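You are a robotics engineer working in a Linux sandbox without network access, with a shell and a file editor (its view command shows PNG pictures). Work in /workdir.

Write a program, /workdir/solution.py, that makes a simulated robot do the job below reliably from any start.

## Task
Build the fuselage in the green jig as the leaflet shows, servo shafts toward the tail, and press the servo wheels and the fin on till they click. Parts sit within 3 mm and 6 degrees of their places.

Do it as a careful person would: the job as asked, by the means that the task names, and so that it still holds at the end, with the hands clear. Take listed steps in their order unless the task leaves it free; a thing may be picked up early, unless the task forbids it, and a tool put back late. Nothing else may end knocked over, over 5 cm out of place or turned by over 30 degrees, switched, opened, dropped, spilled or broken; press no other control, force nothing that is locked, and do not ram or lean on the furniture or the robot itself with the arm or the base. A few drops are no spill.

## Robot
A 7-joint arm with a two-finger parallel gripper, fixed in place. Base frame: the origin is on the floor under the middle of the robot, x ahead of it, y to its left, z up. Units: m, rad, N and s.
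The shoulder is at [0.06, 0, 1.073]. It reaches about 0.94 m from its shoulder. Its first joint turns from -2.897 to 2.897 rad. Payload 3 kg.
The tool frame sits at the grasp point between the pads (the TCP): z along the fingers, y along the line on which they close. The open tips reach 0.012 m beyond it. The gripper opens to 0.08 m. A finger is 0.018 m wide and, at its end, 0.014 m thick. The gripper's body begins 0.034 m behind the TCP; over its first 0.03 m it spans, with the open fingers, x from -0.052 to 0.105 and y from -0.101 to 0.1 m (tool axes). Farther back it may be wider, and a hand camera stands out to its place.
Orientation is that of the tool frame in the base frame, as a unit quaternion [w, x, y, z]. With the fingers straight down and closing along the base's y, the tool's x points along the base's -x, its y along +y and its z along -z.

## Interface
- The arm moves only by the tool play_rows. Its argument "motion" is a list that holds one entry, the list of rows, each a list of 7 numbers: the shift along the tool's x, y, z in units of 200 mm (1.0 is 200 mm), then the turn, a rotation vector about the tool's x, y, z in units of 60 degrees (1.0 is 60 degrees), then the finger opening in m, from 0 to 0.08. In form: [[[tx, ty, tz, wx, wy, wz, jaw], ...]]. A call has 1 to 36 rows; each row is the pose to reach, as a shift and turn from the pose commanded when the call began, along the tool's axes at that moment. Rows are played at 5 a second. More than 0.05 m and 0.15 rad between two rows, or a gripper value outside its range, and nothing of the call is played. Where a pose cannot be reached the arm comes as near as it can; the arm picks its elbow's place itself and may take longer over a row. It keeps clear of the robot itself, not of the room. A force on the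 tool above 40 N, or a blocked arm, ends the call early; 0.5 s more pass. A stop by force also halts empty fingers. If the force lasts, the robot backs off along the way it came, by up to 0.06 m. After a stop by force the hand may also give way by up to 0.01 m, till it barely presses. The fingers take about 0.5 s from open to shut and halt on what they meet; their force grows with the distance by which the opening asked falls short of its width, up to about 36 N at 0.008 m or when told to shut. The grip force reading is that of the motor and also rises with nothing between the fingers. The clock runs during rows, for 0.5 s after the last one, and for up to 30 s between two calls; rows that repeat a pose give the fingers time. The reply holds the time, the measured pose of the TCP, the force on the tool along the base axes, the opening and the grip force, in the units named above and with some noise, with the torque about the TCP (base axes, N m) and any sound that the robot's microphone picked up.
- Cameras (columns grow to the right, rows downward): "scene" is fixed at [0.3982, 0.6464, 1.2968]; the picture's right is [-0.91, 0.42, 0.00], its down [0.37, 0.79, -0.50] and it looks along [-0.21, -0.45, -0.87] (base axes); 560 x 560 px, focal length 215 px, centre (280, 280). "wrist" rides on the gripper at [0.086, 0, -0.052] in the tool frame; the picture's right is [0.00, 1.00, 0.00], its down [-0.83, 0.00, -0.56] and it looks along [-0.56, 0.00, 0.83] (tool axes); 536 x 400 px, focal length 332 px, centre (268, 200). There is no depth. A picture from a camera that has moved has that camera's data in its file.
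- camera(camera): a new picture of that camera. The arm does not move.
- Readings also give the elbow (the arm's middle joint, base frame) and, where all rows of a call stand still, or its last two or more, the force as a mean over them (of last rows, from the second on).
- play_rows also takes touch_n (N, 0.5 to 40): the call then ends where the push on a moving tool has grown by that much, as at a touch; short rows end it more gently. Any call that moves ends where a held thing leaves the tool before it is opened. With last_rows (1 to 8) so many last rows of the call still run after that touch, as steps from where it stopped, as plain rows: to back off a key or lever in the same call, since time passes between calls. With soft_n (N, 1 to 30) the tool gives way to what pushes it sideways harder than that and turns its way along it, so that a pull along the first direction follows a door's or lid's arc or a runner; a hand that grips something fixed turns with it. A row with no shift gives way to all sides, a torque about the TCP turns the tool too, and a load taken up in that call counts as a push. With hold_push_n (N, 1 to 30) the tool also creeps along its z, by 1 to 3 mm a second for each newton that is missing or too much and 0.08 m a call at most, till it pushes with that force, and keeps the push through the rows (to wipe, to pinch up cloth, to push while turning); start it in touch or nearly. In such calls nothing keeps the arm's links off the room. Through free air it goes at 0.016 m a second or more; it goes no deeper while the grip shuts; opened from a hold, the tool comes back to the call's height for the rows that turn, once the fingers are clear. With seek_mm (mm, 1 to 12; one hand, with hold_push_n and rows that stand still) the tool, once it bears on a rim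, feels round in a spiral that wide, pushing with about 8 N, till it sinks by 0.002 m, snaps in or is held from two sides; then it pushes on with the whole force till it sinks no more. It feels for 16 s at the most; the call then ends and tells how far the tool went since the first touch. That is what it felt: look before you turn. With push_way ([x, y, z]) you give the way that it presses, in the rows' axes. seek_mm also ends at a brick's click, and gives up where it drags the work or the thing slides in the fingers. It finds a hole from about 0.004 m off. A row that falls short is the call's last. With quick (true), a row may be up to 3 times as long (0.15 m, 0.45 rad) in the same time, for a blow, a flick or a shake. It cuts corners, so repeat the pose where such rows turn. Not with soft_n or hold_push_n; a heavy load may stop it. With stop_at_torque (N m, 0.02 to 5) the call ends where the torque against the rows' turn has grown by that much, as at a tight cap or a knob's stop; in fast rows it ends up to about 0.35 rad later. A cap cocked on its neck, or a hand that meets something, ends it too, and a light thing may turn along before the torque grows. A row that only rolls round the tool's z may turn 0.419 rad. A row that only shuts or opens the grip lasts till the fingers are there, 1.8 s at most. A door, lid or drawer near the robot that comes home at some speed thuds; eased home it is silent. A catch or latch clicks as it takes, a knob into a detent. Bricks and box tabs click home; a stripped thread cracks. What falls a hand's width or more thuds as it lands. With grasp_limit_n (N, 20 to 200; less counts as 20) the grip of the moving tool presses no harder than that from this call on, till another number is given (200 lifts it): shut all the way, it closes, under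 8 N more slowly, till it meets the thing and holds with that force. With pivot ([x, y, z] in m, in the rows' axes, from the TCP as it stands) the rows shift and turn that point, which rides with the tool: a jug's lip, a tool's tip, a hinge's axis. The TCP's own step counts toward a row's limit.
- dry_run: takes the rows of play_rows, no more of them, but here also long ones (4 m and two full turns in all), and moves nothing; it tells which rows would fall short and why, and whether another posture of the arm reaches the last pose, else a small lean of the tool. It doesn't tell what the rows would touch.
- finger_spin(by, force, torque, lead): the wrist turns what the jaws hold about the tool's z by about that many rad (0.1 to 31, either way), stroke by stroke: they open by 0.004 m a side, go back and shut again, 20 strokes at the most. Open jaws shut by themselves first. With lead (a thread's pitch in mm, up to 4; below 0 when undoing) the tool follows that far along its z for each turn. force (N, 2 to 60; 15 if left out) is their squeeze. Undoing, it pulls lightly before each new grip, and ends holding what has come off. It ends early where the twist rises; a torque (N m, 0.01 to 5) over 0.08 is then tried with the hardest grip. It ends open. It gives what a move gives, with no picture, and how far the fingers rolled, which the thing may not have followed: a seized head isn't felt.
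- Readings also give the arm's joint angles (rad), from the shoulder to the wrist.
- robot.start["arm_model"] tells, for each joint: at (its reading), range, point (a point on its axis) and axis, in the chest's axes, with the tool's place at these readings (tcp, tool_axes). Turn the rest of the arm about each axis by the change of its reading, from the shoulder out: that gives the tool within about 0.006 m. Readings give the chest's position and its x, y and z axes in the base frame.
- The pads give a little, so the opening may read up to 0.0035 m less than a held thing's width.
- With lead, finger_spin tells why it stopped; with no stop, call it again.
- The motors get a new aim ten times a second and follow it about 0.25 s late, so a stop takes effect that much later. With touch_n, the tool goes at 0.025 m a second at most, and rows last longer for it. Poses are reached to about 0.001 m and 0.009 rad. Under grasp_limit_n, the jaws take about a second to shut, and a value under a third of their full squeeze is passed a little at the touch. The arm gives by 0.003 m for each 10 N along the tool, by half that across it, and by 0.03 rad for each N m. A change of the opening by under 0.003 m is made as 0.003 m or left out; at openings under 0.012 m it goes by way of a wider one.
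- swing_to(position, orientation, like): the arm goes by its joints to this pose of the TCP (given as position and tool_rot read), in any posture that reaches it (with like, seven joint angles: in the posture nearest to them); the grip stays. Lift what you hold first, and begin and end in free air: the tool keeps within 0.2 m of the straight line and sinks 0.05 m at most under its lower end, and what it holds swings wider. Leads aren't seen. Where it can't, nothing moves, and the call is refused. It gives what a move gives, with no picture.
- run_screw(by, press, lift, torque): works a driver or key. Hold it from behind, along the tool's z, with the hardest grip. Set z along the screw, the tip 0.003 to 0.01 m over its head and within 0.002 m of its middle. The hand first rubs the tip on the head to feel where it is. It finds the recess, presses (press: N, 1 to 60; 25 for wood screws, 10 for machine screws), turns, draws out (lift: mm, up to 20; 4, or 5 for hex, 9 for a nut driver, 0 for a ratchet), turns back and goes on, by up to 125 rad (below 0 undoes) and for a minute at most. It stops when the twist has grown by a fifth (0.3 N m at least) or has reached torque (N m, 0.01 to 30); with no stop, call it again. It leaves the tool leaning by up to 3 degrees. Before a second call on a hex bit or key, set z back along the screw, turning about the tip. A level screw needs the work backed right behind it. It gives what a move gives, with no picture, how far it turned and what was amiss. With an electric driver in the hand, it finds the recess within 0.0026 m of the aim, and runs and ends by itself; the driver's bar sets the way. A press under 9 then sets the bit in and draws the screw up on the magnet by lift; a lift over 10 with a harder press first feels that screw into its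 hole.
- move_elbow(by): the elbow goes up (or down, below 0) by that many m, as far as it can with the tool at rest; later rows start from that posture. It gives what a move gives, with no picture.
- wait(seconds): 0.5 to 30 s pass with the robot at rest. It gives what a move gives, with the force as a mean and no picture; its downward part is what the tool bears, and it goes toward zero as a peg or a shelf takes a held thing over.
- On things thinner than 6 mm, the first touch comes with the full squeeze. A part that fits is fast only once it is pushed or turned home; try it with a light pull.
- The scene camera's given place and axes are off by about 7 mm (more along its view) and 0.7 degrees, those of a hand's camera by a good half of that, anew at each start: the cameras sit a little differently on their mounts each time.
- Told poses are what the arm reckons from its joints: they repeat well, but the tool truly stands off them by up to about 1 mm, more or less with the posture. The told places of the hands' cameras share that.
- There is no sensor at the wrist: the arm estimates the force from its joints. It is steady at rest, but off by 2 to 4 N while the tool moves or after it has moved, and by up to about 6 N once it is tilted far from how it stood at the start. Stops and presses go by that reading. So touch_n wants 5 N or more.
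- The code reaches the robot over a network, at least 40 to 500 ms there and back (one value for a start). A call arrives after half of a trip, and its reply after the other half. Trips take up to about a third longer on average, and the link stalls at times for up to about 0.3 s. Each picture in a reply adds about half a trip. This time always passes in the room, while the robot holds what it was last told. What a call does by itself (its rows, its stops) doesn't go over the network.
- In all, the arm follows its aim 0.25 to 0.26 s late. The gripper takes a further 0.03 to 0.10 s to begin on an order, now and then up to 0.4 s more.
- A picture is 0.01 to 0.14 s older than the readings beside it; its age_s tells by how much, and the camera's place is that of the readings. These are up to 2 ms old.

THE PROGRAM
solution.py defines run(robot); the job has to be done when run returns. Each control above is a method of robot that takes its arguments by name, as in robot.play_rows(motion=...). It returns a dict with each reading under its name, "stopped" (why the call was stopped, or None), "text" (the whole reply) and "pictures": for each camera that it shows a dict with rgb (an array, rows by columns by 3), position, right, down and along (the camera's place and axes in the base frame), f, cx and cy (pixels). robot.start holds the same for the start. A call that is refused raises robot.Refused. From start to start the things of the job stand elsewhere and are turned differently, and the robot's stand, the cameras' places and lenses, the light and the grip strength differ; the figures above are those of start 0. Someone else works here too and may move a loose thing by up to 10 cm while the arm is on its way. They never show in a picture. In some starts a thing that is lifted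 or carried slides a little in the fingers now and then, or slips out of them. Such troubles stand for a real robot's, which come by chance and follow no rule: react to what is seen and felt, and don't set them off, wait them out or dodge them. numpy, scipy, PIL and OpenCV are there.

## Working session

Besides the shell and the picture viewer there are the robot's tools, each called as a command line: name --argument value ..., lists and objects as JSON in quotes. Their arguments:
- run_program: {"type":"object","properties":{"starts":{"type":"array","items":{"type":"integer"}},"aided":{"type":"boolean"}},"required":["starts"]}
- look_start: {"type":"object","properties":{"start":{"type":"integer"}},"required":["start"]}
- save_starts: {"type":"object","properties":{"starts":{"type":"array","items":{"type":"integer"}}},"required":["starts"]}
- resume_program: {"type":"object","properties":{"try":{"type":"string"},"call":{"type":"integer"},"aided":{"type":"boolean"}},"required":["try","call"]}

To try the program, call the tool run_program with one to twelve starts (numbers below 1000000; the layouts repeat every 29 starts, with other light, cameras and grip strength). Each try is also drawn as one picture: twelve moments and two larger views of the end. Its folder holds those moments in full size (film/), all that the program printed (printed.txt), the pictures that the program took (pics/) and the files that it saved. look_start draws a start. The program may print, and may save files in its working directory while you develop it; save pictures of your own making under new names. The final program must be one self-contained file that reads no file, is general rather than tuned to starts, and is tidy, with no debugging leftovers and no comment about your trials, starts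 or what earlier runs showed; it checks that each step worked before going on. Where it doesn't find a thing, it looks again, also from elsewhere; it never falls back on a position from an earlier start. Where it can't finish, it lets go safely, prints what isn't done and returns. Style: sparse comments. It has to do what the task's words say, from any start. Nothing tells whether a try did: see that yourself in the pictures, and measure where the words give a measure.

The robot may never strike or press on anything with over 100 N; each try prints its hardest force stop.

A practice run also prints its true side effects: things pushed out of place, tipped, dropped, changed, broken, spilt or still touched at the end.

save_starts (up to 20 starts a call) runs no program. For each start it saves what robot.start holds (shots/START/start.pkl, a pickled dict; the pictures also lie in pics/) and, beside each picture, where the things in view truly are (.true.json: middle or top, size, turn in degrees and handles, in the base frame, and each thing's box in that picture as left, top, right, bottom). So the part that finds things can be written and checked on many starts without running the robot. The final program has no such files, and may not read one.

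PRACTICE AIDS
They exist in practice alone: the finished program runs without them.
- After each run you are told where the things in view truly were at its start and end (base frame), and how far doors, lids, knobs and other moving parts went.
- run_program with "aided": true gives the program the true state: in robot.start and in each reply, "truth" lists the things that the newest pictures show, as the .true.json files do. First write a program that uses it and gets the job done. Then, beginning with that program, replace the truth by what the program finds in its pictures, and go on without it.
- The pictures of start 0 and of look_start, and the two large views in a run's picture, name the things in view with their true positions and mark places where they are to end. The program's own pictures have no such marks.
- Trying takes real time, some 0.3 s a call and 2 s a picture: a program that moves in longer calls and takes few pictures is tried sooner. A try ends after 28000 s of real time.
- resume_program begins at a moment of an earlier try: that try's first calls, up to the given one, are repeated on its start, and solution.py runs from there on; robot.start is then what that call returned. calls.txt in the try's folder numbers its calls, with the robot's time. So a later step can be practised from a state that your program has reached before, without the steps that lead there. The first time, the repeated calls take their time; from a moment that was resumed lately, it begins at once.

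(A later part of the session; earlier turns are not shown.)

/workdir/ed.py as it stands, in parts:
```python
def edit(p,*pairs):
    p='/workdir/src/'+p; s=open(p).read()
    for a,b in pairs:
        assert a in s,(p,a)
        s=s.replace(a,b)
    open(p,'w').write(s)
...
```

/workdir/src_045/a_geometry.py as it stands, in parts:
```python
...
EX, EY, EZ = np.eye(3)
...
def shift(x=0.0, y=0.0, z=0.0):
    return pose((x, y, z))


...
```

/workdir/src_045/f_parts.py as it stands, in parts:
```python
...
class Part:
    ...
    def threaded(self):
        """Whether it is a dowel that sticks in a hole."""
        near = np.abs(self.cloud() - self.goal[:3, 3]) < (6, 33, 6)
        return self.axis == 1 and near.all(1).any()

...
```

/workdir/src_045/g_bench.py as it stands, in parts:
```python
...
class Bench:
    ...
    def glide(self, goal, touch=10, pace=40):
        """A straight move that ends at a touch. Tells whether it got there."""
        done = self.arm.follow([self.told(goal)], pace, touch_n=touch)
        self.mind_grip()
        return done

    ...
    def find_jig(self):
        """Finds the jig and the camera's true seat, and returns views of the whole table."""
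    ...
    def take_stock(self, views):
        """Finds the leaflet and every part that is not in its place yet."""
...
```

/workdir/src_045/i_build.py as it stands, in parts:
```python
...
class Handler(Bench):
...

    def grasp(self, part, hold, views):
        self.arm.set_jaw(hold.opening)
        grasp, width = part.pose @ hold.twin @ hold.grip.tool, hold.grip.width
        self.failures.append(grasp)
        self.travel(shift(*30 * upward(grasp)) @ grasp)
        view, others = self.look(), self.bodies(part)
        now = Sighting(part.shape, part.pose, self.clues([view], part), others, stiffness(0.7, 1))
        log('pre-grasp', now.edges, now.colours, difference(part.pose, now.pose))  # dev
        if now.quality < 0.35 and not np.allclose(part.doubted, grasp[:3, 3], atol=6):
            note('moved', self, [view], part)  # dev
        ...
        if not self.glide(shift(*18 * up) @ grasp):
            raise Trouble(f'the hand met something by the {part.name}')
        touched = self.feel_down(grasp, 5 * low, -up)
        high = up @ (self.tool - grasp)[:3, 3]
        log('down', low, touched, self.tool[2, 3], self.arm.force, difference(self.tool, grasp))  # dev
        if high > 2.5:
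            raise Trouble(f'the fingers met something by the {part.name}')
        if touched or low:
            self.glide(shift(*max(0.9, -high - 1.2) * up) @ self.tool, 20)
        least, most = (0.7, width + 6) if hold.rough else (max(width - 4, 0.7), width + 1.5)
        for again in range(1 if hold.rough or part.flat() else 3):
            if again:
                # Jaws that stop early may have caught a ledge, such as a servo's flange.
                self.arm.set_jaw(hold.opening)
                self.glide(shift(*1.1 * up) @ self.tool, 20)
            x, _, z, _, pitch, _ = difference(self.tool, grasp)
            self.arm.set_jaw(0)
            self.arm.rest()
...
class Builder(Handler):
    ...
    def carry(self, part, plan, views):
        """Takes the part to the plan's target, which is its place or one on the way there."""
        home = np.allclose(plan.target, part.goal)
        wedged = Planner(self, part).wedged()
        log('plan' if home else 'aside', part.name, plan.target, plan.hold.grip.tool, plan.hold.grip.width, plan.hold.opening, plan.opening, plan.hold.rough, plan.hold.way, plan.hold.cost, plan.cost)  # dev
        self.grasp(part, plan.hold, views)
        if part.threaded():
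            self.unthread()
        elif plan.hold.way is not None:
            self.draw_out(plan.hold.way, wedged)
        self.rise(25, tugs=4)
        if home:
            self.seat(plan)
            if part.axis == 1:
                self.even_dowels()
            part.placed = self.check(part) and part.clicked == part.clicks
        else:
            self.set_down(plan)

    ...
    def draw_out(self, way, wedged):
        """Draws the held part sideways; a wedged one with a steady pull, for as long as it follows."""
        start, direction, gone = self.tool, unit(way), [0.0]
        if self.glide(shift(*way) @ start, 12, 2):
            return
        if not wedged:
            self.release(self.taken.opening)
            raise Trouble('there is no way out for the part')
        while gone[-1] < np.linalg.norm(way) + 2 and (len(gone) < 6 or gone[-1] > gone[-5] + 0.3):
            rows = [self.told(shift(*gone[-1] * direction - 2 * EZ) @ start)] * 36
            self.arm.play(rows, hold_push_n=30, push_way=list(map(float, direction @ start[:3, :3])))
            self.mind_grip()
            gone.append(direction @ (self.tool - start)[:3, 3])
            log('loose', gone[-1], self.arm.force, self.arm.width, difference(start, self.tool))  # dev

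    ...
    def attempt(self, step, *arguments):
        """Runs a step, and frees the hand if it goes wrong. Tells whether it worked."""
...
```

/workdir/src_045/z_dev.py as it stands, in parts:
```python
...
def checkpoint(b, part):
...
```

```bash
cd /workdir; sed -n 200,730p runs/045_start297/calls.txt | awk '{printf "%s:%s:%s ", $1,$2,substr($4,1,4)} END{print ""}' | fold -w 200 | head -50; for r in 037_start210 035_start181 033_start152 031_start123; do echo == $r; grep -n "loose\|plate" runs/$r/log.txt 2>/dev/null | cut -c1-200 | head -14; done; ls runs/045_start297/pics | head -100 | tr '\n' ' '
```

```text
200:389.6:play 201:392.0:play 202:393.4:play 203:394.4:wait 204:396.0:play 205:396.2:dry_ 206:402.4:play 207:410.6:play 208:412.5:play 209:413.6:wait 210:413.6:came 211:414.9:play 212:416.0:wait 213:4
16.0:came 214:417.1:play 215:420.4:play 216:421.2:play 217:422.6:play 218:424.3:play 219:425.4:wait 220:425.4:came 221:426.8:play 222:428.7:swin 223:430.4:swin 224:432.2:swin 225:437.1:play 226:438.2:
wait 227:438.2:came 228:440.8:swin 229:441.9:wait 230:441.9:came 231:443.6:swin 232:445.2:swin 233:446.2:wait 234:446.3:came 235:448.1:play 236:449.7:swin 237:451.2:play 238:452.3:wait 239:452.4:came 
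240:453.6:play 241:456.1:play 242:457.5:play 243:458.6:wait 244:460.1:play 245:460.3:dry_ 246:470.9:play 247:472.8:play 248:473.9:wait 249:473.9:came 250:475.2:play 251:476.3:wait 252:476.4:came 253:4
77.4:play 254:480.8:play 255:481.5:play 256:482.9:play 257:484.6:play 258:485.7:wait 259:485.8:came 260:487.6:play 261:489.0:swin 262:490.0:wait 263:490.2:came 264:492.3:swin 265:493.4:wait 266:493.4:
came 267:495.2:swin 268:496.7:swin 269:497.7:wait 270:497.8:came 271:499.4:play 272:501.5:swin 273:503.0:play 274:504.1:wait 275:504.1:came 276:505.3:play 277:507.9:play 278:509.2:play 279:510.3:wait 
280:511.9:play 281:512.1:dry_ 282:519.5:play 283:521.5:play 284:522.6:wait 285:522.6:came 286:523.9:play 287:525.0:wait 288:525.0:came 289:526.1:play 290:529.6:play 291:531.0:play 292:532.8:play 293:5
33.8:wait 294:533.9:came 295:535.8:play 296:537.9:swin 297:540.0:swin 298:542.1:swin 299:543.2:wait 300:543.2:came 301:545.2:swin 302:546.3:wait 303:546.3:came 304:548.0:swin 305:549.5:swin 306:550.5:
wait 307:550.6:came 308:552.2:play 309:553.9:swin 310:555.0:play 311:556.0:wait 312:556.1:came 313:557.3:play 314:559.7:play 315:561.1:play 316:562.1:wait 317:563.7:play 318:564.0:dry_ 319:572.4:play 
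320:575.7:play 321:576.8:wait 322:576.8:came 323:578.2:play 324:579.2:wait 325:579.3:came 326:580.4:play 327:586.0:play 328:586.8:play 329:588.1:play 330:589.9:play 331:590.9:wait 332:591.0:came 333:5
93.3:swin 334:594.4:wait 335:594.4:came 336:597.2:swin 337:598.2:wait 338:598.3:came 339:600.0:swin 340:601.4:swin 341:602.5:wait 342:602.5:came 343:604.2:play 344:605.6:swin 345:606.7:play 346:607.7:
wait 347:607.8:came 348:609.1:play 349:611.5:play 350:612.9:play 351:613.9:wait 352:615.5:play 353:615.8:dry_ 354:623.9:play 355:627.3:play 356:628.4:wait 357:628.4:came 358:629.8:play 359:630.9:wait 
360:630.9:came 361:632.0:play 362:638.1:play 363:639.4:play 364:641.2:play 365:642.3:wait 366:642.3:came 367:644.6:swin 368:645.7:wait 369:645.7:came 370:658.3:swin 371:659.3:wait 372:659.4:came 373:6
61.1:swin 374:662.6:swin 375:663.7:wait 376:663.7:came 377:670.0:play 378:671.2:swin 379:674.1:play 380:675.2:wait 381:675.2:came 382:676.5:play 383:679.6:play 384:680.4:play 385:682.0:play 386:683.0:
wait 387:685.1:play 388:686.9:play 389:697.0:play 390:699.0:swin 391:701.0:swin 392:702.1:wait 393:702.1:came 394:704.0:swin 395:705.7:swin 396:706.7:wait 397:706.8:came 398:713.2:play 399:715.0:swin 
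400:716.7:swin 401:718.5:swin 402:721.4:play 403:722.5:wait 404:722.5:came 405:723.8:play 406:726.9:play 407:727.6:play 408:729.0:play 409:730.0:wait 410:731.9:play 411:737.4:play 412:739.6:play 413:7
41.4:play 414:744.6:play 415:746.1:swin 416:747.6:swin 417:748.6:wait 418:748.7:came 419:750.9:swin 420:752.0:wait 421:752.0:came 422:754.3:swin 423:755.4:wait 424:755.5:came 425:757.7:swin 426:758.8:
wait 427:758.8:came 428:768.0:swin 429:769.9:swin 430:770.9:wait 431:771.0:came 432:772.7:swin 433:774.3:swin 434:775.3:wait 435:775.4:came 436:781.4:play 437:783.1:swin 438:784.9:swin 439:786.6:swin 
440:789.6:play 441:790.7:wait 442:790.7:came 443:792.0:play 444:794.9:play 445:795.7:play 446:797.0:play 447:798.1:wait 448:799.8:play 449:801.7:play 450:809.6:play 451:811.4:play 452:813.2:play 453:8
16.5:play 454:818.5:swin 455:820.4:swin 456:821.5:wait 457:821.5:came 458:823.8:swin 459:824.9:wait 460:824.9:came 461:827.8:swin 462:829.6:swin 463:831.5:swin 464:832.6:wait 465:832.6:came 466:834.5:
swin 467:836.1:swin 468:837.2:wait 469:837.3:came 470:845.8:swin 471:846.9:wait 472:846.9:came 473:848.8:swin 474:850.5:swin 475:851.6:wait 476:851.7:came 477:857.4:play 478:859.2:swin 479:861.1:swin 
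480:862.9:swin 481:864.7:swin 482:867.7:play 483:868.8:wait 484:868.8:came 485:870.0:play 486:872.9:play 487:873.7:play 488:875.0:play 489:876.1:wait 490:877.8:play 491:881.2:play 492:882.6:play 493:8
84.4:play 494:887.6:play 495:888.9:swin 496:889.9:wait 497:890.0:came 498:891.8:swin 499:893.4:swin 500:894.5:wait 501:894.5:came 502:897.3:swin 503:898.3:wait 504:898.4:came 505:900.0:swin 506:901.6:
swin 507:902.6:wait 508:902.7:came 509:909.9:swin 510:911.4:swin 511:912.5:wait 512:912.5:came 513:914.4:swin 514:916.0:swin 515:917.1:wait 516:917.1:came 517:923.0:play 518:924.9:swin 519:926.8:swin 
520:929.8:play 521:930.8:wait 522:930.9:came 523:932.1:play 524:935.1:play 525:935.9:play 526:937.3:play 527:938.3:wait 528:940.2:play 529:943.7:play 530:945.5:play 531:947.3:play 532:950.6:play 533:9
52.5:swin 534:954.4:swin 535:956.3:swin 536:957.4:wait 537:957.4:came 538:959.1:swin 539:960.6:swin 540:961.7:wait 541:961.7:came 542:964.8:swin 543:966.7:swin 544:967.8:wait 545:967.8:came 546:969.7:
swin 547:971.3:swin 548:972.4:wait 549:972.4:came 550:981.2:swin 551:982.2:wait 552:982.3:came 553:984.2:swin 554:985.7:swin 555:986.7:wait 556:986.8:came 557:992.8:play 558:994.5:swin 559:996.2:swin 
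560:999.2:play 561:1000.2:wait 562:1000.3:came 563:1001.5:play 564:1004.5:play 565:1005.3:play 566:1006.6:play 567:1007.7:wait 568:1009.4:play 569:1014.3:play 570:1015.7:play 571:1017.5:play 572:1020.
7:play 573:1022.6:swin 574:1024.5:swin 575:1026.3:swin 576:1028.2:swin 577:1029.2:wait 578:1029.3:came 579:1031.1:swin 580:1032.7:swin 581:1033.8:wait 582:1033.8:came 583:1037.0:swin 584:1038.0:wait 5
85:1038.1:came 586:1039.8:swin 587:1041.4:swin 588:1042.4:wait 589:1042.5:came 590:1050.9:swin 591:1052.4:swin 592:1053.4:wait 593:1053.5:came 594:1055.3:swin 595:1056.9:swin 596:1058.0:wait 597:1058.
0:came 598:1063.8:play 599:1065.9:swin 600:1068.0:swin 601:1070.9:play 602:1072.0:wait 603:1072.0:came 604:1073.3:play 605:1076.2:play 606:1077.0:play 607:1078.4:play 608:1079.4:wait 609:1081.0:play 6
10:1084.5:play 611:1085.9:play 612:1087.7:play 613:1091.0:play 614:1092.5:swin 615:1093.9:swin 616:1095.0:wait 617:1095.0:came 618:1096.8:swin 619:1098.4:swin 620:1099.4:wait 621:1099.5:came 622:1102.
0:swin 623:1103.0:wait 624:1103.1:came 625:1105.4:swin 626:1106.5:wait 627:1106.5:came 628:1115.3:swin 629:1117.2:swin 630:1118.3:wait 631:1118.3:came 632:1120.1:swin 633:1121.6:swin 634:1122.7:wait 6
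35:1122.7:came 636:1128.8:play 637:1130.6:swin 638:1132.3:swin 639:1134.1:swin 640:1137.1:play 641:1138.2:wait 642:1138.2:came 643:1139.5:play 644:1142.5:play 645:1143.3:play 646:1144.7:play 647:1145.
7:wait 648:1147.2:play 649:1151.2:play 650:1153.4:play 651:1155.2:play 652:1158.5:play 653:1160.5:swin 654:1162.4:swin 655:1163.5:wait 656:1163.5:came 657:1165.8:swin 658:1166.9:wait 659:1167.0:came 6
60:1169.8:swin 661:1171.6:swin 662:1173.5:swin 663:1174.5:wait 664:1174.6:came 665:1176.5:swin 666:1178.1:swin 667:1179.2:wait 668:1179.2:came 669:1187.5:swin 670:1188.6:wait 671:1188.7:came 672:1190.
4:swin 673:1192.0:swin 674:1193.0:wait 675:1193.1:came 676:1199.0:play 677:1201.2:swin 678:1203.2:swin 679:1205.4:swin 680:1208.3:play 681:1209.4:wait 682:1209.5:came 683:1210.7:play 684:1213.7:play 6
85:1214.4:play 686:1215.8:play 687:1216.8:wait 688:1219.0:play 689:1222.4:play 690:1224.2:play 691:1226.0:play 692:1229.2:play 693:1230.5:swin 694:1231.6:wait 695:1231.7:came 696:1233.5:swin 697:1235.
2:swin 698:1236.2:wait 699:1236.2:came 700:1239.4:swin 701:1240.5:wait 702:1240.5:came 703:1242.2:swin 704:1243.7:swin 705:1244.8:wait 706:1244.8:came 707:1253.3:swin 708:1254.8:swin 709:1255.8:wait 7
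10:1255.9:came 711:1257.7:swin 712:1259.4:swin 713:1260.4:wait 714:1260.5:came 715:1266.3:play 716:1268.2:swin 717:1270.2:swin 718:1273.1:play 719:1274.2:wait 720:1274.2:came 721:1275.5:play 722:1278.
5:play 723:1279.3:play 724:1280.6:play 725:1281.7:wait 726:1283.2:play 727:1287.0:play 728:1288.3:play 729:1290.1:play 730:1296.4:play 
== 037_start210
28:42 find servo plate (478.4 3.7 17.5|174.1 -0.0 0.1) 0.53 0.81 0.74 11
262:440 find servo plate (478.5 3.6 16.9|-5.8 -0.7 0.2) 0.59 0.90 0.80 2
263:440 aside servo plate (-95.0 -110.0 1.5|120.0 0.0 0.0) (0.0 -20.0 12.1|90.0 0.0 180.0) 52 66.00 66.00 False [50.0, 0.0, 0.0] 5.85 9.64
270:452 loose 0.71 [-25.5, 17.7, 11.5] 50.90 [-0.5 -0.6 1.2|-0.3 0.5 -0.1]
271:453 loose 1.56 [-22.6, 18.2, 11.0] 50.90 [-0.4 -1.5 1.4|-0.4 -0.3 0.3]
272:454 loose 2.33 [-22.8, 19.4, 11.8] 51.10 [-0.9 -2.2 1.4|-0.4 0.1 -0.4]
273:455 loose 2.97 [-23.3, 20.8, 14.2] 51.10 [-0.9 -2.9 1.3|-0.4 -0.2 0.0]
274:456 loose 3.46 [-22.7, 20.1, 14.0] 51.10 [-1.0 -3.4 1.3|-0.1 0.1 -0.0]
275:457 loose 3.96 [-21.8, 20.1, 15.5] 51.10 [-1.0 -3.9 1.3|-0.1 -0.0 0.0]
276:458 loose 4.31 [-21.6, 21.3, 17.3] 51.10 [-1.2 -4.2 1.3|-0.2 -0.2 0.0]
277:459 loose 4.60 [-21.9, 22.6, 16.8] 51.10 [-1.1 -4.5 1.1|0.1 -0.1 0.1]
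278:460 loose 4.95 [-20.7, 23.2, 18.2] 51.10 [-1.2 -4.8 1.1|-0.0 0.0 0.1]
280:461 loose 5.02 [-0.6, -2.0, 4.2] 51.10 [-1.1 -4.9 1.3|0.0 0.0 0.4]
281:462 loose 6.15 [-24.1, 18.6, 10.5] 51.40 [-1.8 -6.0 1.7|-1.1 0.4 -0.1]
== 035_start181
28:41 find servo plate (478.6 3.6 17.3|174.1 0.3 0.0) 0.70 0.81 0.91 11
332:629 find servo plate (478.6 3.5 16.9|-5.8 -0.8 0.2) 0.70 0.87 0.89 2
333:629 aside servo plate (115.0 -125.0 1.5|180.0 0.0 0.0) (0.0 -20.0 12.1|90.0 0.0 180.0) 52 66.00 66.00 False [50.0, 0.0, 0.0] 5.85 10.43
340:641 loose 0.92 [-19.8, 21.9, 4.3] 51.00 [-0.9 -0.8 1.4|-0.6 0.3 -0.3]
341:642 loose 1.63 [-20.3, 23.4, 3.9] 51.20 [-1.1 -1.5 1.3|-0.4 0.1 0.1]
342:643 loose 2.19 [-19.6, 25.1, 5.4] 51.20 [-1.1 -2.1 1.2|-0.3 -0.1 0.1]
343:644 loose 2.69 [-16.4, 26.4, 5.9] 51.20 [-0.8 -2.6 1.2|-0.1 -0.1 0.3]
344:645 loose 3.18 [-17.5, 26.0, 8.3] 51.20 [-1.0 -3.1 1.1|0.0 -0.1 0.0]
345:646 loose 3.32 [-14.7, 27.5, 8.7] 51.20 [-0.8 -3.2 1.2|0.1 -0.2 0.0]
346:647 loose 3.68 [-15.2, 27.0, 11.0] 51.20 [-0.8 -3.6 1.2|0.0 -0.4 0.0]
347:648 loose 4.60 [-14.5, 28.0, 10.9] 51.20 [-0.8 -4.5 1.2|-0.0 0.1 -0.0]
348:649 loose 5.02 [-13.9, 25.9, 12.6] 51.20 [-0.7 -5.0 1.2|-0.0 0.1 -0.0]
349:650 loose 5.30 [-16.7, 27.3, 15.3] 51.20 [-0.7 -5.2 1.2|0.0 0.0 0.0]
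350:651 loose 5.66 [-17.4, 27.5, 17.3] 51.20 [-0.7 -5.6 1.2|0.0 0.0 0.0]
== 033_start152
28:41 find servo plate (478.4 3.7 17.6|174.1 -0.1 -0.0) 0.51 0.81 0.72 11
343:657 find servo plate (478.4 3.5 17.0|-5.8 -0.5 0.2) 0.55 0.89 0.76 2
344:657 aside servo plate (-80.0 -110.0 1.5|90.0 0.0 0.0) (0.0 20.0 12.1|-90.0 0.0 180.0) 52 66.00 66.00 False [50.0, 0.0, 0.0] 5.85 9.64
351:669 loose 0.85 [-22.9, 19.0, 2.7] 51.00 [-0.2 -0.8 0.7|-0.7 0.3 -0.1]
352:670 loose 1.27 [-24.6, 19.0, 1.3] 51.00 [-0.3 -1.2 0.9|-0.1 0.3 -0.0]
353:671 loose 1.98 [-25.2, 18.7, 2.4] 51.00 [-0.3 -1.9 0.9|0.1 0.1 -0.0]
354:672 loose 2.55 [-24.3, 19.3, -0.4] 51.00 [-0.4 -2.5 0.9|0.2 0.1 0.1]
355:673 loose 3.04 [-21.2, 20.5, -2.9] 51.00 [-0.1 -3.0 0.6|-0.4 -0.4 -0.1]
356:674 loose 3.61 [-22.0, 18.6, -2.2] 51.00 [-0.2 -3.6 0.4|-0.1 0.1 -0.0]
358:676 TROUBLE the servo plate slipped out of the fingers 
362:687 find servo plate (481.6 3.6 17.3|-6.9 0.0 -0.1) 0.52 0.89 0.75 2
363:687 aside servo plate (-80.0 -125.0 1.5|-90.0 0.0 0.0) (0.0 -20.0 11.1|90.0 0.0 180.0) 52 66.00 66.00 False [24.0, 0.0, 0.0] 3.32 7.12
370:699 loose 1.20 [-26.2, 17.9, 2.0] 51.30 [-0.6 -1.1 1.0|-0.9 0.5 -0.4]
371:700 loose 1.77 [-24.3, 17.7, -0.4] 51.00 [-0.6 -1.7 0.7|-0.1 -0.0 0.4]
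== 031_start123
28:40 find servo plate (478.5 3.6 17.3|174.0 0.2 0.1) 0.64 0.80 0.85 11
309:564 find servo plate (478.6 3.4 17.5|-5.8 -0.1 0.0) 0.65 0.82 0.83 11
357:674 ===== 9 servo plate clock 1298.80 cpu 159.25 real 1356.85
360:682 find servo plate (478.5 3.4 17.3|-5.8 -0.1 0.0) 0.60 0.87 0.81 2
365:708 plan servo plate (225.0 0.0 60.5|0.0 0.0 0.0) (-4.4 0.0 13.5|0.0 20.0 180.0) 73 80.00 80.00 False 4.19
372:721 TROUBLE the servo plate slipped out of the fingers 
379:725 ===== 9 servo plate clock 1376.80 cpu 161.29 real 1403.85
388:730 ===== 9 servo plate clock 1383.80 cpu 161.62 real 1409.15
397:735 ===== 9 servo plate clock 1390.80 cpu 161.89 real 1414.11
406:739 FAILED servo plate
592:839 RESULT ['servo plate', 'servo', 'servo', 'servo wheel', 'servo wheel', 'dowel', 'dowel', 'hatch', 'tailplane', 'fin']
000_scene.json 000_scene.png 000_wrist.json 000_wrist.png 007_wrist.json 007_wrist.png 008_scene.json 008_scene.png 011_wrist.json 011_wrist.png 016_wrist.json 016_wrist.png 020_wrist.json 020_wrist.png 023_wrist.json 023_wrist.png 028_wrist.json 028_wrist.png 033_wrist.json 033_wrist.png 036_wrist.json 036_wrist.png 040_wrist.json 040_wrist.png 045_wrist.json 045_wrist.png 049_wrist.json 049_wrist.png 053_wrist.json 053_wrist.png 058_wrist.json 058_wrist.png 065_wrist.json 065_wrist.png 078_wrist.json 078_wrist.png 089_wrist.json 089_wrist.png 093_wrist.json 093_wrist.png 100_wrist.json 100_wrist.png 114_wrist.json 114_wrist.png 117_wrist.json 117_wrist.png 124_wrist.json 124_wrist.png 132_wrist.json 132_wrist.png 137_wrist.json 137_wrist.png 140_wrist.json 140_wrist.png 146_wrist.json 146_wrist.png 157_wrist.json 157_wrist.png 160_wrist.json 160_wrist.png 167_wrist.json 167_wrist.png 175_wrist.json 175_wrist.png 178_wrist.json 178_wrist.png 182_wrist.json 182_wrist.png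 187_wrist.json 187_wrist.png 198_wrist.json 198_wrist.png 202_wrist.json 202_wrist.png 208_wrist.json 208_wrist.png 214_wrist.json 214_wrist.png 218_wrist.json 218_wrist.png 222_wrist.json 222_wrist.png 228_wrist.json 228_wrist.png 240_wrist.json 240_wrist.png 244_wrist.json 244_wrist.png 251_wrist.json 251_wrist.png 259_wrist.json 259_wrist.png 262_wrist.json 262_wrist.png 266_wrist.json 266_wrist.png 271_wrist.json 271_wrist.png 282_wrist.json 282_wrist.png 
```

```bash
cd /workdir; grep -n "servo plate" -B2 -A14 src/b_models.py src/f_parts.py | sed -n 1,90p; grep -n "FIXTURES" -A8 src/b_models.py | head -40; cat tmp/mp.py
```

```text
src/f_parts.py-8-AGAINST_CRADLE = [shift(410, 0, 16) @ flip @ shift(-29) @ turn(EY, 34) @ shift(-1.5) for flip in (np.eye(4), HALF_TURN)]
src/f_parts.py-9-BOXY = ('battery', 'receiver', 'boom', 'servo')
src/f_parts.py:10:SEARCH_ORDER = (*FORMERS, 'dowel', 'tailplane', 'fin', 'hatch', 'battery', 'servo', 'side', 'boom', 'servo plate',
src/f_parts.py-11-                'receiver', 'servo wheel')
src/f_parts.py:12:RESTS_ON = {'side': FORMERS, 'boom': ('low former',), 'servo plate': ('side',), 'servo': ('servo plate',),
src/f_parts.py-13-            'servo wheel': ('servo',), 'dowel': ('side',), 'tailplane': ('boom',), 'fin': ('boom',)}
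src/f_parts.py-14-
src/f_parts.py-15-
src/f_parts.py-16-class Grip:
src/f_parts.py-17-    """A way to hold a part: the tool's pose in the part's frame, and the width between the pads."""
src/f_parts.py-18-
src/f_parts.py-19-    def __init__(self, tool, width, cost):
src/f_parts.py-20-        self.tool, self.width, self.cost = tool, width, cost
src/f_parts.py-21-
src/f_parts.py-22-
src/f_parts.py-23-def out_of_sight(shape, tool):
src/f_parts.py-24-    """The share of a held shape that lies behind the fingers, where the hand's camera misses it."""
src/f_parts.py-25-    x, _, z = apply(inv(tool), shape.cloud[::20]).T
src/f_parts.py-26-    return (x + 2.1 * z < -24).mean()
--
src/f_parts.py-177-    holds += low_grips(shape, EY, 73, [(0, 0, 0)], pitches=range(-45, 46, 5), cost=1)
src/f_parts.py-178-    holds += grips(shape, EZ, 3, [(0, 0, 0)], (18, 24, 30), range(-180, 180, 15), 3)
src/f_parts.py:179:    parts.append(Part('servo plate', shape, holds, shift(225, 0, 60.5), 7, [HALF_TURN, turn(EX, 180), turn(EY, 180)]))
src/f_parts.py-180-    shape = Shape(servo(), 1.2)
src/f_parts.py-181-    holds = grips(shape, EX, 22.8, [(0, 0, 5)], (9.7, 11), range(-40, 41, 10))
src/f_parts.py-182-    holds += grips(shape, EY, 11.8, [(0, 0, 3), (0, 0, -5)], (0, 5, 10, 13), all_round, 0.7)
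src/f_parts.py-183-    holds += grips(shape, EX, 32, [(0, 0, 1)], (0, 3, 6, 9), all_round, 0.7)
src/f_parts.py-184-    holds += low_grips(shape, EX, 32, [(0, 0, z) for z in (-2, 1, 4)], (EY, -EY), range(-55, 56, 5), 0.7)
src/f_parts.py-185-    parts += [Part('servo', shape, holds, shift(225, y, 62), 16, faces=on_side) for y in (17, -17)]
src/f_parts.py-186-    shape = Shape(wheel(), 1.2)
src/f_parts.py-187-    holds = grips(shape, EX, 21, [(0, 0, 7.2)], (4, 6, 8, 10), range(-70, 71, 10))
src/f_parts.py-188-    holds += grips(shape, EX, 21, [(0, 0, 7.2)], (5, 9), [*range(-130, -79, 10), *range(80, 131, 10)], 1)
src/f_parts.py-189-    holds += low_grips(shape, EX, 21, [(0, 0, 7.2)], (EZ,), range(-50, 51, 5), 1)
src/f_parts.py-190-    holds = [Grip(turn(EZ, a) @ g.tool, g.width, g.cost) for g in holds for a in range(0, 180, 30)]
src/f_parts.py-191-    parts += [Part('servo wheel', shape, holds, shift(230.5, y, 74), 4, [turn(EZ, a) for a in range(30, 360, 30)],
src/f_parts.py-192-                   clicks=True, axis=2, faces=[turn(EX, a) for a in (41, 90, 180)]) for y in (17, -17)]
src/f_parts.py-193-    shape = Shape(dowel())
117:FIXTURES = Shape(jig() + racks(), 2.5)
118-TABLE = Shape([box('table', -212, 697, -255, 455, -20, 0)], 40)
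119-LEAFLET = Shape([box('paper', -210, 210, 0, 3, 3, 300)], 6)
120-LEAFLET_LEAN = turn(EX, -29)
121-WORKBENCH_EDGE, WORKBENCH_TOP = 772, 132
import sys,cv2
sys.path.insert(0,'/workdir')
from mont import *
d='runs/'+sys.argv[1]; idx=[int(k) for k in sys.argv[2].split(',')]; sc=float(sys.argv[4]) if len(sys.argv)>4 else 1
mont([cv2.resize(norm(cv2.imread('%s/pics/%03d_wrist.png'%(d,k))),None,fx=sc,fy=sc,interpolation=cv2.INTER_AREA) for k in idx],int(sys.argv[3]),'tmp/a.png',idx)
```

```bash
cd /workdir; sed -n 270,345p runs/037_start210/log.txt | cut -c1-110; grep -n "def plate" -A10 src/b_models.py; grep -n "def jig" -A22 src/b_models.py; ls runs/045_start297/pics | tail -40 | tr '\n' ' '
```

```text
452 loose 0.71 [-25.5, 17.7, 11.5] 50.90 [-0.5 -0.6 1.2|-0.3 0.5 -0.1]
453 loose 1.56 [-22.6, 18.2, 11.0] 50.90 [-0.4 -1.5 1.4|-0.4 -0.3 0.3]
454 loose 2.33 [-22.8, 19.4, 11.8] 51.10 [-0.9 -2.2 1.4|-0.4 0.1 -0.4]
455 loose 2.97 [-23.3, 20.8, 14.2] 51.10 [-0.9 -2.9 1.3|-0.4 -0.2 0.0]
456 loose 3.46 [-22.7, 20.1, 14.0] 51.10 [-1.0 -3.4 1.3|-0.1 0.1 -0.0]
457 loose 3.96 [-21.8, 20.1, 15.5] 51.10 [-1.0 -3.9 1.3|-0.1 -0.0 0.0]
458 loose 4.31 [-21.6, 21.3, 17.3] 51.10 [-1.2 -4.2 1.3|-0.2 -0.2 0.0]
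459 loose 4.60 [-21.9, 22.6, 16.8] 51.10 [-1.1 -4.5 1.1|0.1 -0.1 0.1]
460 loose 4.95 [-20.7, 23.2, 18.2] 51.10 [-1.2 -4.8 1.1|-0.0 0.0 0.1]
461 !! play_rows the force on the tool passed its limit at 40 N (the readings are from  
461 loose 5.02 [-0.6, -2.0, 4.2] 51.10 [-1.1 -4.9 1.3|0.0 0.0 0.4]
462 loose 6.15 [-24.1, 18.6, 10.5] 51.40 [-1.8 -6.0 1.7|-1.1 0.4 -0.1]
463 loose 6.65 [-23.2, 21.4, 9.5] 51.40 [-1.8 -6.5 1.4|-0.4 -0.2 0.0]
464 loose 7.07 [-21.3, 21.3, 10.3] 51.40 [-1.8 -6.9 1.2|-0.2 -0.1 -0.1]
465 loose 7.57 [-19.1, 23.5, 11.2] 51.40 [-1.8 -7.4 1.2|-0.3 -0.2 0.1]
466 loose 8.06 [-18.1, 24.8, 12.0] 51.40 [-1.9 -7.9 1.0|-0.0 0.1 -0.0]
467 loose 8.41 [-18.2, 24.6, 13.8] 51.40 [-1.8 -8.3 0.9|0.1 -0.3 0.3]
468 loose 8.91 [-16.6, 26.8, 14.7] 51.40 [-1.6 -8.8 1.1|0.2 -0.2 0.0]
469 !! play_rows the force on the tool passed its limit at 41 N (the readings are from  
469 loose 8.98 [-1.0, 0.4, 2.6] 51.40 [-1.3 -8.9 1.1|-0.1 -0.0 0.7]
470 loose 10.32 [-16.3, 26.1, 7.0] 51.80 [-5.4 -9.8 1.8|-1.1 -0.0 -0.7]
471 loose 10.75 [-16.6, 26.7, 4.7] 51.60 [-2.2 -10.6 1.2|-0.1 -0.0 0.5]
472 loose 12.73 [-12.8, 26.7, 1.7] 51.60 [-0.7 -12.7 1.4|-0.3 0.0 -0.4]
473 loose 14.07 [-19.0, 24.1, 14.3] 51.60 [-1.5 -14.0 1.1|0.1 0.1 0.1]
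474 loose 14.71 [-18.9, 23.0, 12.6] 51.60 [-1.5 -14.6 1.2|-0.0 -0.3 -0.1]
475 loose 15.41 [-19.5, 23.0, 14.9] 51.60 [-1.6 -15.3 1.3|-0.0 -0.3 -0.1]
476 loose 16.26 [-20.0, 24.3, 16.4] 51.80 [-1.7 -16.2 1.2|-0.0 -0.0 -0.4]
477 loose 16.83 [-21.1, 21.6, 19.1] 51.80 [-1.7 -16.7 1.1|0.1 -0.1 -0.3]
478 loose 17.96 [-21.5, 22.0, 21.8] 51.60 [-1.8 -17.9 1.5|-0.3 0.0 0.4]
479 loose 18.46 [-21.3, 21.8, 21.4] 51.60 [-2.1 -18.3 1.4|-0.1 0.1 -0.0]
480 !! play_rows the force on the tool passed its limit at 40 N (the readings are from  
480 loose 18.60 [-2.1, 2.1, 2.8] 51.40 [-2.1 -18.5 1.5|-0.4 0.2 0.5]
481 loose 19.80 [-23.7, 17.9, 10.7] 51.60 [-3.0 -19.6 1.6|-0.8 0.5 -0.5]
482 loose 21.43 [-21.6, 20.4, 11.4] 51.60 [-3.0 -21.2 1.5|-0.4 -0.2 0.1]
483 loose 22.27 [-21.2, 22.7, 11.2] 51.80 [-3.2 -22.1 1.4|-0.2 -0.1 -0.3]
484 loose 23.33 [-19.2, 23.7, 11.8] 51.80 [-3.2 -23.1 1.1|0.0 -0.1 0.3]
485 loose 24.54 [-17.3, 24.2, 13.1] 51.80 [-3.1 -24.3 1.2|0.1 -0.2 0.3]
486 loose 26.09 [-18.1, 24.0, 15.0] 52.10 [-3.1 -25.9 1.4|-0.0 0.1 -0.0]
487 loose 27.86 [-17.0, 24.9, 17.3] 52.30 [-3.4 -27.6 1.4|0.2 -0.4 -0.3]
488 !! play_rows the force on the tool passed its limit at 40 N (the readings are from  
488 loose 33.02 [3.5, -2.1, 1.8] 51.40 [-2.7 -32.9 0.6|0.4 -0.2 -0.3]
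489 loose 112.85 [1.3, -2.5, 1.8] 51.40 [-11.9 -112.2 3.4|-0.0 0.1 -0.0]
495 drift [0.6 0.2 0.3|0.0 0.1 -0.0] 0.66 153.78
495   firm 0.40 0.81 slid 0.50 0.80 3.47
495 in hand True [2.2 0.3 -2.5|2.4 1.2 2.2]
497 !! play_rows TOUCH 
497 set down [0.4 -0.7 2.5|0.1 -0.3 -0.1]
500 ===== 8 boom clock 1220.70 cpu 89.47 real 897.84
505 drift [0.1 0.1 0.2|-0.0 0.0 0.0] 0.69 440.64
509 drift [0.0 -0.0 0.2|-0.0 -0.0 -0.0] 0.63 509.07
509 find boom (474.2 191.6 6.9|-179.9 0.8 -0.5) 0.59 0.77 0.90 2
514 drift [0.0 -0.2 -0.2|0.1 0.0 0.0] 0.56 584.86
520 squared 252 0 66.00 [2.3, -1.8, 1.4]
527 drift [-0.4 -0.2 -0.3|0.0 -0.0 0.0] 0.49 365.36
533 squared 39 0 66.00 [2.4, -1.8, -0.1]
535 plan boom (330.0 0.0 43.0|0.0 0.0 0.0) (5.0 0.0 8.0|180.0 0.0 180.0) 10 24.00 24.00 False None 0.80 0.85
541 drift [0.5 -0.3 -0.2|0.0 0.0 -0.0] 0.80 63.90
541 pre-grasp 0.56 0.87 [0.2 0.2 0.2|-0.0 -0.2 0.0]
543 down False False 15.13 [2.6, -1.2, 1.5] [-0.0 -0.4 -0.1|-0.1 -0.0 0.0]
545 gripped 9.10 10 [2.5, -1.2, 1.6] [0.0 -0.3 -0.0|-0.1 -0.0 0.0]
551 drift [0.5 0.0 -0.0|0.0 -0.0 0.0] 0.54 390.70
551   firm 0.41 0.61 slid 0.40 0.62 0.60
551 in hand False [-0.1 -0.4 0.0|-0.1 0.2 0.1]
551 base low former 0.22 [0.0 -0.3 -0.0|0.1 -0.0 -0.3]
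554 drift [0.6 0.4 0.0|0.1 -0.0 0.0] 0.55 720.28
554   firm 0.38 0.59 slid 0.39 0.58 0.36
554 in hand False [-0.1 -0.4 0.0|-0.2 0.2 0.0]
554 base low former 0.30 [0.0 -0.2 0.1|0.0 0.1 -0.3]
555 lined up [0.1 0.4 -0.2|0.3 -0.0 0.1]
557 pushed -0.09 [1.4, -2.3, 1.5] [-0.1 0.6 0.1|0.3 0.1 0.1]
557 centre [-0.2, -0.3, -0.0]
561 drift [0.4 0.1 0.0|0.0 0.0 0.0] 0.53 394.48
566 drift [0.3 0.1 0.2|0.0 0.0 0.1] 0.60 546.52
566 check boom 0.48 0.68 [0.3 0.2 -0.2|0.8 -0.2 -0.1]
567 ===== 9 servo plate clock 1352.30 cpu 94.31 real 964.89
570 drift [0.3 0.2 0.3|0.0 0.1 -0.0] 0.64 208.66
9:def jig():
10-    slots = [rect(x - 2.9, x + 2.9, -20, 20) for x in SLOTS]
11-    return [Prism('green', 'z', 0, 16, rect(-30, 500, -52, 52), slots),
12-            *[box('floor', x + 4, x + 86, -28.5, 28.5, 16, 19) for x in SLOTS[:3]],
13-            Prism('black', 'z', 19, 28, rect(7, 83, -18, 18), [rect(13.2, 76.8, -11.8, 11.8)]),
14-            Prism('black', 'z', 19, 28, rect(115, 155, -15, 15), [rect(121.2, 148.8, -8.8, 8.8)]),
15-            Prism('green', 'x', 402, 418, mirrored([(20, 16), (20, 47), (7.4, 47), (5.4, 44), (5.4, 38)])),
16-            box('green', 453, 477, -12, 12, 16, 38, 0.8)]
17-
18-
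19-def racks():
20-    def block(*size):
21-        return box('rack', *size, 0.8)
22-
23-    def cradle(x0, x1, y, wide, gap, top, floor):
24-        outline = mirrored([(wide, 4), (wide, top), (gap, top), (gap, floor)])
25-        return Prism('rack', 'x', x0, x1, np.add(outline, (y, 0)))
26-
27-    solids = [block(-65, 370, 87, 123, 0, 4), block(380, 440, -135, -65, 0, 4), block(535, 665, -185, 150, 0, 4)]
28-    for x in (-15, 97, 209, 321):
29-        solids += [block(x - 38, x + 38, 95, 103.1, 4, 14), block(x - 38, x + 38, 106.9, 115, 4, 14)]
30-    for x in (35, 205):
31-        solids += [block(x - 8, x + 8, -215, -78, 0, 4), cradle(x - 8, x + 8, -98, 14, 6, 26, 20)]
669_wrist.json 669_wrist.png 672_wrist.json 672_wrist.png 675_wrist.json 675_wrist.png 679_wrist.json 679_wrist.png 683_wrist.json 683_wrist.png 691_wrist.json 691_wrist.png 705_wrist.json 705_wrist.png 708_wrist.json 708_wrist.png 713_wrist.json 713_wrist.png 717_wrist.json 717_wrist.png 721_wrist.json 721_wrist.png 725_wrist.json 725_wrist.png 732_wrist.json 732_wrist.png 745_wrist.json 745_wrist.png 749_wrist.json 749_wrist.png 752_wrist.json 752_wrist.png 756_wrist.json 756_wrist.png 761_wrist.json 761_wrist.png 765_wrist.json 765_wrist.png 771_wrist.json 771_wrist.png 
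```

```bash
cd /workdir; ls runs/045_start297/pics/*wrist.png | sed 's/.*\///; s/_wrist.png//' | awk '$1>360 && $1<540' | tr '\n' ' '; cat tmp/p.py | head -40; cat build.py
```

```text
361 369 372 375 379 384 395 398 404 407 411 415 420 433 437 444 459 462 465 468 472 476 484 499 503 508 512 515 519 528 _N, _K, _AT = eval(open('/workdir/tmp/WHICH').read())
def restore(robot):
    spy = _ST['robot'] = _Spy(robot); _ST['on'] = True
    b = Builder.__new__(Builder); b.arm = Arm.__new__(Arm); b.arm.robot = spy
    st = pickle.load(open('/workdir/tmp/st%d.pkl' % _N, 'rb'))
    b.arm.kinematics = Kinematics.__new__(Kinematics); b.arm.kinematics.__dict__.update(st['kin']); b.arm.snaps = 0; b.arm.read(robot.start); b.arm.jaw = b.arm.width; b.arm.aim = b.arm.pose
    b.__dict__.update(st['bench']); b.parts = kit(); b.held = b.hold = b.taken = None; b.failures, b.setbacks = [], 0
    for p in b.parts[:_K]: p.pose, p.placed, p.clicked = p.goal, True, p.clicks
    return b
def dev_build(b):
    b.rise(250 - b.tool[2, 3])
    b.parts[_K].pose = shift(*_AT)
    b.take_stock(b.views(SURVEY))
    b.parts[_K].pose = shift(*_AT)
    try:
        for p in b.parts[:14]: b.place(p)
    except _Stop: pass
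    return True
import glob,sys
final=len(sys.argv)>1 and sys.argv[1]=='final'
out=''
for f in sorted(glob.glob('/workdir/src/*.py')):
    s=open(f).read()
    if final:
        if 'z_dev' in f: continue
        s=s.replace('builder = restore(robot) or Builder(robot)  # dev','builder = Builder(robot)')
        s=''.join(l for l in s.splitlines(True) if not l.rstrip().endswith('# dev'))
    out+=s
if len(sys.argv)>1 and not final: out+=open(sys.argv[1]).read()
compile(out,'solution.py','exec')
open('/workdir/solution.py','w').write(out); print(len(out.splitlines()),'lines')
```

```bash
cd /workdir; cat > tmp/p.py <<'EOF'
def dev_build(b):
    b.take_stock(b.find_jig())
    part = b.parts[9]
    play = b.arm.robot.r.play_rows
    class R:
        def __getattr__(s, n): return getattr(real, n)
        def play_rows(s, **k):
            r = real.play_rows(**k)
            if 'hold_push_n' in k or r['stopped']:
                log('RAW', r['width'] * 1000, r['grasp_force'], np.array(r['wrist_force']), str(r['stopped'])[:200])
            return r
    real = b.arm.robot.r
    b.arm.robot.r = R()
    try:
        for _ in range(2):
            checkpoint(b, part)
            if b.attempt(b.move_aside, part): break
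    except _Stop: pass
    return True
EOF
python3 build.py tmp/p.py; grep -n "def servo_plate\|def plate\|def tray" -A8 src/b_models.py; sed -n 168,179p src/f_parts.py; sed -n 26,45p src/b_models.py
```

```text
2895 lines
78:def servo_plate():
79-    outline = mirrored([(10, -36.5), (10, -28.7), (26, -28.7), (26, 28.7), (10, 28.7), (10, 36.5)])
80-    return [Prism('ply', 'z', -1.5, 1.5, outline, [rect(-11.9, 11.9, y - 6.4, y + 6.4) for y in (-17, 17)])]
81-
82-
83-def servo():
84-    return [box('blue', -11.4, 11.4, -5.9, 5.9, -16, 8, 0.7), box('blue', -16, -11.4, -5.9, 5.9, 0, 2, 0.3),
85-            box('blue', 11.4, 16, -5.9, 5.9, 0, 2, 0.3), post('blue', 5.5, 0, 5.6, 8, 12, 16),
86-            post('white', 5.5, 0, 2.2, 12, 15.4, 14)]
    holds = grips(shape, EY, 10, [(x, 0, 0) for x in range(-130, 100, 15)], (0, 3, 6, 8, 10), range(-40, 41, 10))
    holds += grips(shape, EZ, 10, [(x, 0, 0) for x in range(-130, 100, 45)], (3, 8), all_round, 2)
    holds += grips(shape, EY, 10, [(x, 0, 0) for x in range(-130, 100, 45)], (3, 8), range(150, 211, 15), 2)
    holds += grips(shape, EX, 14, [(-60, 0, 0)], (18, 19, 20), all_round, 2)
    parts.append(Part('boom', shape, holds, shift(330, 0, 43), 18, stands=[shift(115, -98, 25)], faces=on_side))
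    shape = Shape(servo_plate(), 1.5)
    holds = grips(shape, EX, 52, [(0, y, 0) for y in (-12, 0, 12)], (4, 7, 9), range(-30, 31, 5))
    holds += low_grips(shape, EX, 52, [(0, y, 0) for y in (-20, -10, 0, 10, 20)], pitches=range(-45, 46, 5))
    holds += grips(shape, EY, 73, [(0, 0, 0)], (4, 7, 9), range(-30, 31, 5), 1)
    holds += low_grips(shape, EY, 73, [(0, 0, 0)], pitches=range(-45, 46, 5), cost=1)
    holds += grips(shape, EZ, 3, [(0, 0, 0)], (18, 24, 30), range(-180, 180, 15), 3)
    parts.append(Part('servo plate', shape, holds, shift(225, 0, 60.5), 7, [HALF_TURN, turn(EX, 180), turn(EY, 180)]))

    solids = [block(-65, 370, 87, 123, 0, 4), block(380, 440, -135, -65, 0, 4), block(535, 665, -185, 150, 0, 4)]
    for x in (-15, 97, 209, 321):
        solids += [block(x - 38, x + 38, 95, 103.1, 4, 14), block(x - 38, x + 38, 106.9, 115, 4, 14)]
    for x in (35, 205):
        solids += [block(x - 8, x + 8, -215, -78, 0, 4), cradle(x - 8, x + 8, -98, 14, 6, 26, 20)]
        solids += [cradle(x - 8, x + 8, y, 13, 2, 20, 6) for y in (-198, -153)]
    solids += [cradle(x, x + 8, y, 11, 3.4, 20, 16) for x in (380, 432) for y in (-120, -80)]
    solids += [block(x - 4, x + 4, -220, -150, 0, 12) for x in (365, 455)]
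    solids += [block(x - 3, x + 3, -10, 50, 4, 14) for x in (582, 618)]
    for x in (570, 632):
        solids += [Prism('rack', 'z', 4, 12, rect(x - 17, x + 17, -173.5, -150.5),
                         [rect(x - 12.2, x + 12.2, -168.7, -155.3)]),
                   post('rack', x, -112, 6, 4, 12, 16), post('rack', x, -112, 1.6, 12, 16, 8)]
    return solids


def former(height, paint='wood', cut=(), holes=()):
    half = [(18, 0), (18, 12), (39, 12), (39, 37), (34.5, 37), (32.8, 33), (32.8, 24), (29.2, 24),
            (29.2, height - 5), (26.7, height), *cut]
```

run_program --starts '[297]'

```text
start 297: the program ran to its end; ended at 160 s after 91 calls; force stops 2, the hardest at 40 N; side effects: none; picture: runs/046_start297/film.png
truly, at the start (base frame, m): forked former middle [0.292, 0.641, 0.781], turned 45.0 degrees; firewall middle [0.371, 0.562, 0.772], turned 45.0 degrees; low former middle [0.45, 0.483, 0.768], turned 45.0 degrees; window former middle [0.53, 0.404, 0.781], turned 45.0 degrees; nose hatch middle [0.624, 0.341, 0.754], turned -45.0 degrees; wing dowel middle [0.433, 0.181, 0.759], turned 45.0 degrees; wing dowel middle [0.461, 0.21, 0.759], turned 45.0 degrees; fuselage side middle [0.171, 0.334, 0.779], turned -45.0 degrees; fuselage side middle [0.203, 0.366, 0.779], turned -45.0 degrees; tail boom middle [0.225, 0.502, 0.77], turned -60.0 degrees; tailplane middle [0.388, 0.106, 0.754], turned 43.0 degrees; micro servo middle [0.502, 0.137, 0.756], turned -129.0 degrees; micro servo middle [0.469, -0.012, 0.756], turned -103.0 degrees; small battery middle [0.653, 0.06, 0.76], turned -159.0 degrees; receiver middle [0.819, 0.383, 0.761], turned -40.0 degrees; servo plate middle [0.569, 0.221, 0.757],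 turned 129.0 degrees
truly, at the end (base frame, m): forked former middle [0.292, 0.641, 0.781], turned 45.0 degrees; firewall middle [0.371, 0.562, 0.772], turned 45.0 degrees; low former middle [0.45, 0.483, 0.768], turned 45.0 degrees; window former middle [0.53, 0.404, 0.781], turned 45.0 degrees; nose hatch middle [0.624, 0.341, 0.754], turned -45.0 degrees; wing dowel middle [0.433, 0.181, 0.759], turned 45.0 degrees; wing dowel middle [0.461, 0.21, 0.759], turned 45.0 degrees; fuselage side middle [0.171, 0.334, 0.779], turned -45.0 degrees; fuselage side middle [0.203, 0.366, 0.779], turned -45.0 degrees; tail boom middle [0.225, 0.502, 0.77], turned -60.0 degrees; tailplane middle [0.388, 0.106, 0.754], turned 43.0 degrees; micro servo middle [0.502, 0.137, 0.756], turned -129.0 degrees; micro servo middle [0.469, -0.012, 0.756], turned -103.0 degrees; small battery middle [0.653, 0.06, 0.76], turned -159.0 degrees; receiver middle [0.819, 0.383, 0.761], turned -40.0 degrees; servo plate middle [0.569, 0.221, 0.757], turned 129.0 degrees
Setback: the grip on the servo plate failed
Setback: the servo plate slipped out of the fingers
```

```bash
cd /workdir; tail -32 runs/046_start297/log.txt | cut -c1-260; ls runs/046_start297/pics | tail -16 | tr '\n' ' '
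```

```text
42 find servo wheel (576.7 -81.9 3.9|36.1 -0.0 0.0) 0.86 0.86 1.21 11
42 find servo wheel (583.1 -32.7 4.0|-132.0 0.0 -0.0) 0.87 0.87 1.22 11
43 ===== 9 servo plate clock 75.70 cpu 29.75 real 59.75
46 drift [-0.0 0.0 -0.1|0.0 0.0 0.0] 0.69 859.87
50 drift [-0.0 0.0 -0.2|0.0 0.0 -0.0] 0.67 450.98
50 find servo plate (478.5 3.5 16.9|-5.8 -0.9 0.2) 0.69 0.86 0.87 2
50 aside servo plate (-95.0 -95.0 1.5|90.0 0.0 0.0) (0.0 -20.0 12.1|-90.0 0.0 180.0) 52 66.00 66.00 False [50.0, 0.0, 0.0] 6.06 9.85
57 drift [0.3 0.3 0.1|0.0 0.0 0.0] 0.67 441.33
57 pre-grasp 0.75 0.78 [0.0 0.1 0.0|-0.1 -0.0 -0.1]
59 RAW 66.10 0.00 [1.4, 0.9, 0.8] stopped in row 12: the force on the tool changed by as much as was asked; the commanded pose now lies on the row's line, as far along as the tool got
59 !! play_rows TOUCH 
59 down True True 29.84 [1.4, 0.9, 0.8] [0.1 0.4 0.8|0.0 0.1 -0.1]
62 gripped 0.00 52 [0.1, 0.9, 1.6] [0.2 -0.5 1.9|0.0 0.2 -0.1]
63 RAW 38.80 0.00 [-0.4, -1.2, 0.7] stopped in row 1: the force on the tool passed its limit at 40 N (the readings are from after the stop); the commanded pose is now the measured one
63 !! play_rows the force on the tool passed its limit at 40 N (the readings are from  
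63 TROUBLE the grip on the servo plate failed 
65 ===== 9 servo plate clock 116.00 cpu 38.77 real 83.70
74 drift [-0.4 0.0 0.0|0.1 0.0 -0.1] 0.73 522.30
78 drift [0.0 0.0 0.0|0.0 0.0 0.0] 0.70 682.61
78 find servo plate (478.6 3.5 17.3|-5.9 -0.1 -0.1) 0.64 0.86 0.85 2
78 aside servo plate (-95.0 -110.0 1.5|60.0 0.0 0.0) (0.0 -20.0 11.1|90.0 0.0 180.0) 52 66.00 66.00 False [26.0, 0.0, 0.0] 3.91 8.14
83 drift [0.2 -0.2 0.3|0.0 -0.0 0.0] 0.69 501.05
83 pre-grasp 0.75 0.86 [0.0 -0.1 -0.3|0.3 -0.8 0.1]
85 RAW 66.50 0.10 [0.7, 0.8, -1.8] stopped in row 12: the force on the tool changed by as much as was asked; the commanded pose now lies on the row's line, as far along as the tool got
85 !! play_rows TOUCH 
85 down True True 28.35 [0.7, 0.8, -1.8] [0.0 -0.2 0.2|0.3 -0.0 -0.1]
88 gripped 50.50 52 [0.1, 0.2, -1.6] [-0.1 -0.0 1.4|0.3 -0.0 -0.1]
89 RAW 20.10 0.50 [-2.5, -1.9, 8.4] stopped in row 5: the force on the tool changed by as much as was asked; the commanded pose now lies on the row's line, as far along as the tool got
89 !! play_rows TOUCH 
90 RAW 51.30 10.30 [4.0, -5.1, -0.8] stopped in row 1: the force on the tool passed its limit at 40 N (the readings are from after the stop); the commanded pose is now the measured one
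90 !! play_rows the force on the tool passed its limit at 40 N (the readings are from  
90 TROUBLE the servo plate slipped out of the fingers 
045_wrist.json 045_wrist.png 049_wrist.json 049_wrist.png 054_wrist.json 054_wrist.png 059_wrist.json 059_wrist.png 068_wrist.json 068_wrist.png 089_wrist.json 089_wrist.png 094_wrist.json 094_wrist.png 100_wrist.json 100_wrist.png 
```

```bash
cd /workdir; cat > /tmp/e.py <<'EOF'
from ed import *
edit('src/i_build.py',
("""    def grasp(self, part, hold, views):
""","""    def grasp(self, part, hold, views, wedged=False):
"""),
("""            self.glide(shift(*max(0.9, -high - 1.2) * up) @ self.tool, 20)
""","""            self.glide(shift(*(-1.2 if wedged else max(0.9, -high - 1.2)) * up) @ self.tool, 20)
"""),
("""        self.grasp(part, plan.hold, views)
        if part.threaded():""","""        self.grasp(part, plan.hold, views, wedged)
        if part.threaded():"""),
("""        if self.glide(shift(*way) @ start, 12, 2):
""","""        if self.glide(shift(*way - 1.2 * wedged * EZ) @ start, 12, 2):
"""))
EOF
PYTHONPATH=. python3 /tmp/e.py; python3 build.py tmp/p.py
```

```text
2895 linesTraceback (most recent call last):
  File "/tmp/e.py", line 2, in <module>
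    edit('src/i_build.py',
    ~~~~^^^^^^^^^^^^^^^^^^
    ("""    def grasp(self, part, hold, views):
    ^^^^^^^^^^^^^^^^^^^^^^^^^^^^^^^^^^^^^^^^^^^
    ...<9 lines>...
    ""","""        if self.glide(shift(*way - 1.2 * wedged * EZ) @ start, 12, 2):
    ^^^^^^^^^^^^^^^^^^^^^^^^^^^^^^^^^^^^^^^^^^^^^^^^^^^^^^^^^^^^^^^^^^^^^^^^^^^^^
    """))
    ^^^^^
  File "/workdir/ed.py", line 2, in edit
    p='/workdir/src/'+p; s=open(p).read()
                           ~~~~^^^
FileNotFoundError: [Errno 2] No such file or directory: '/workdir/src/src/i_build.py'
```

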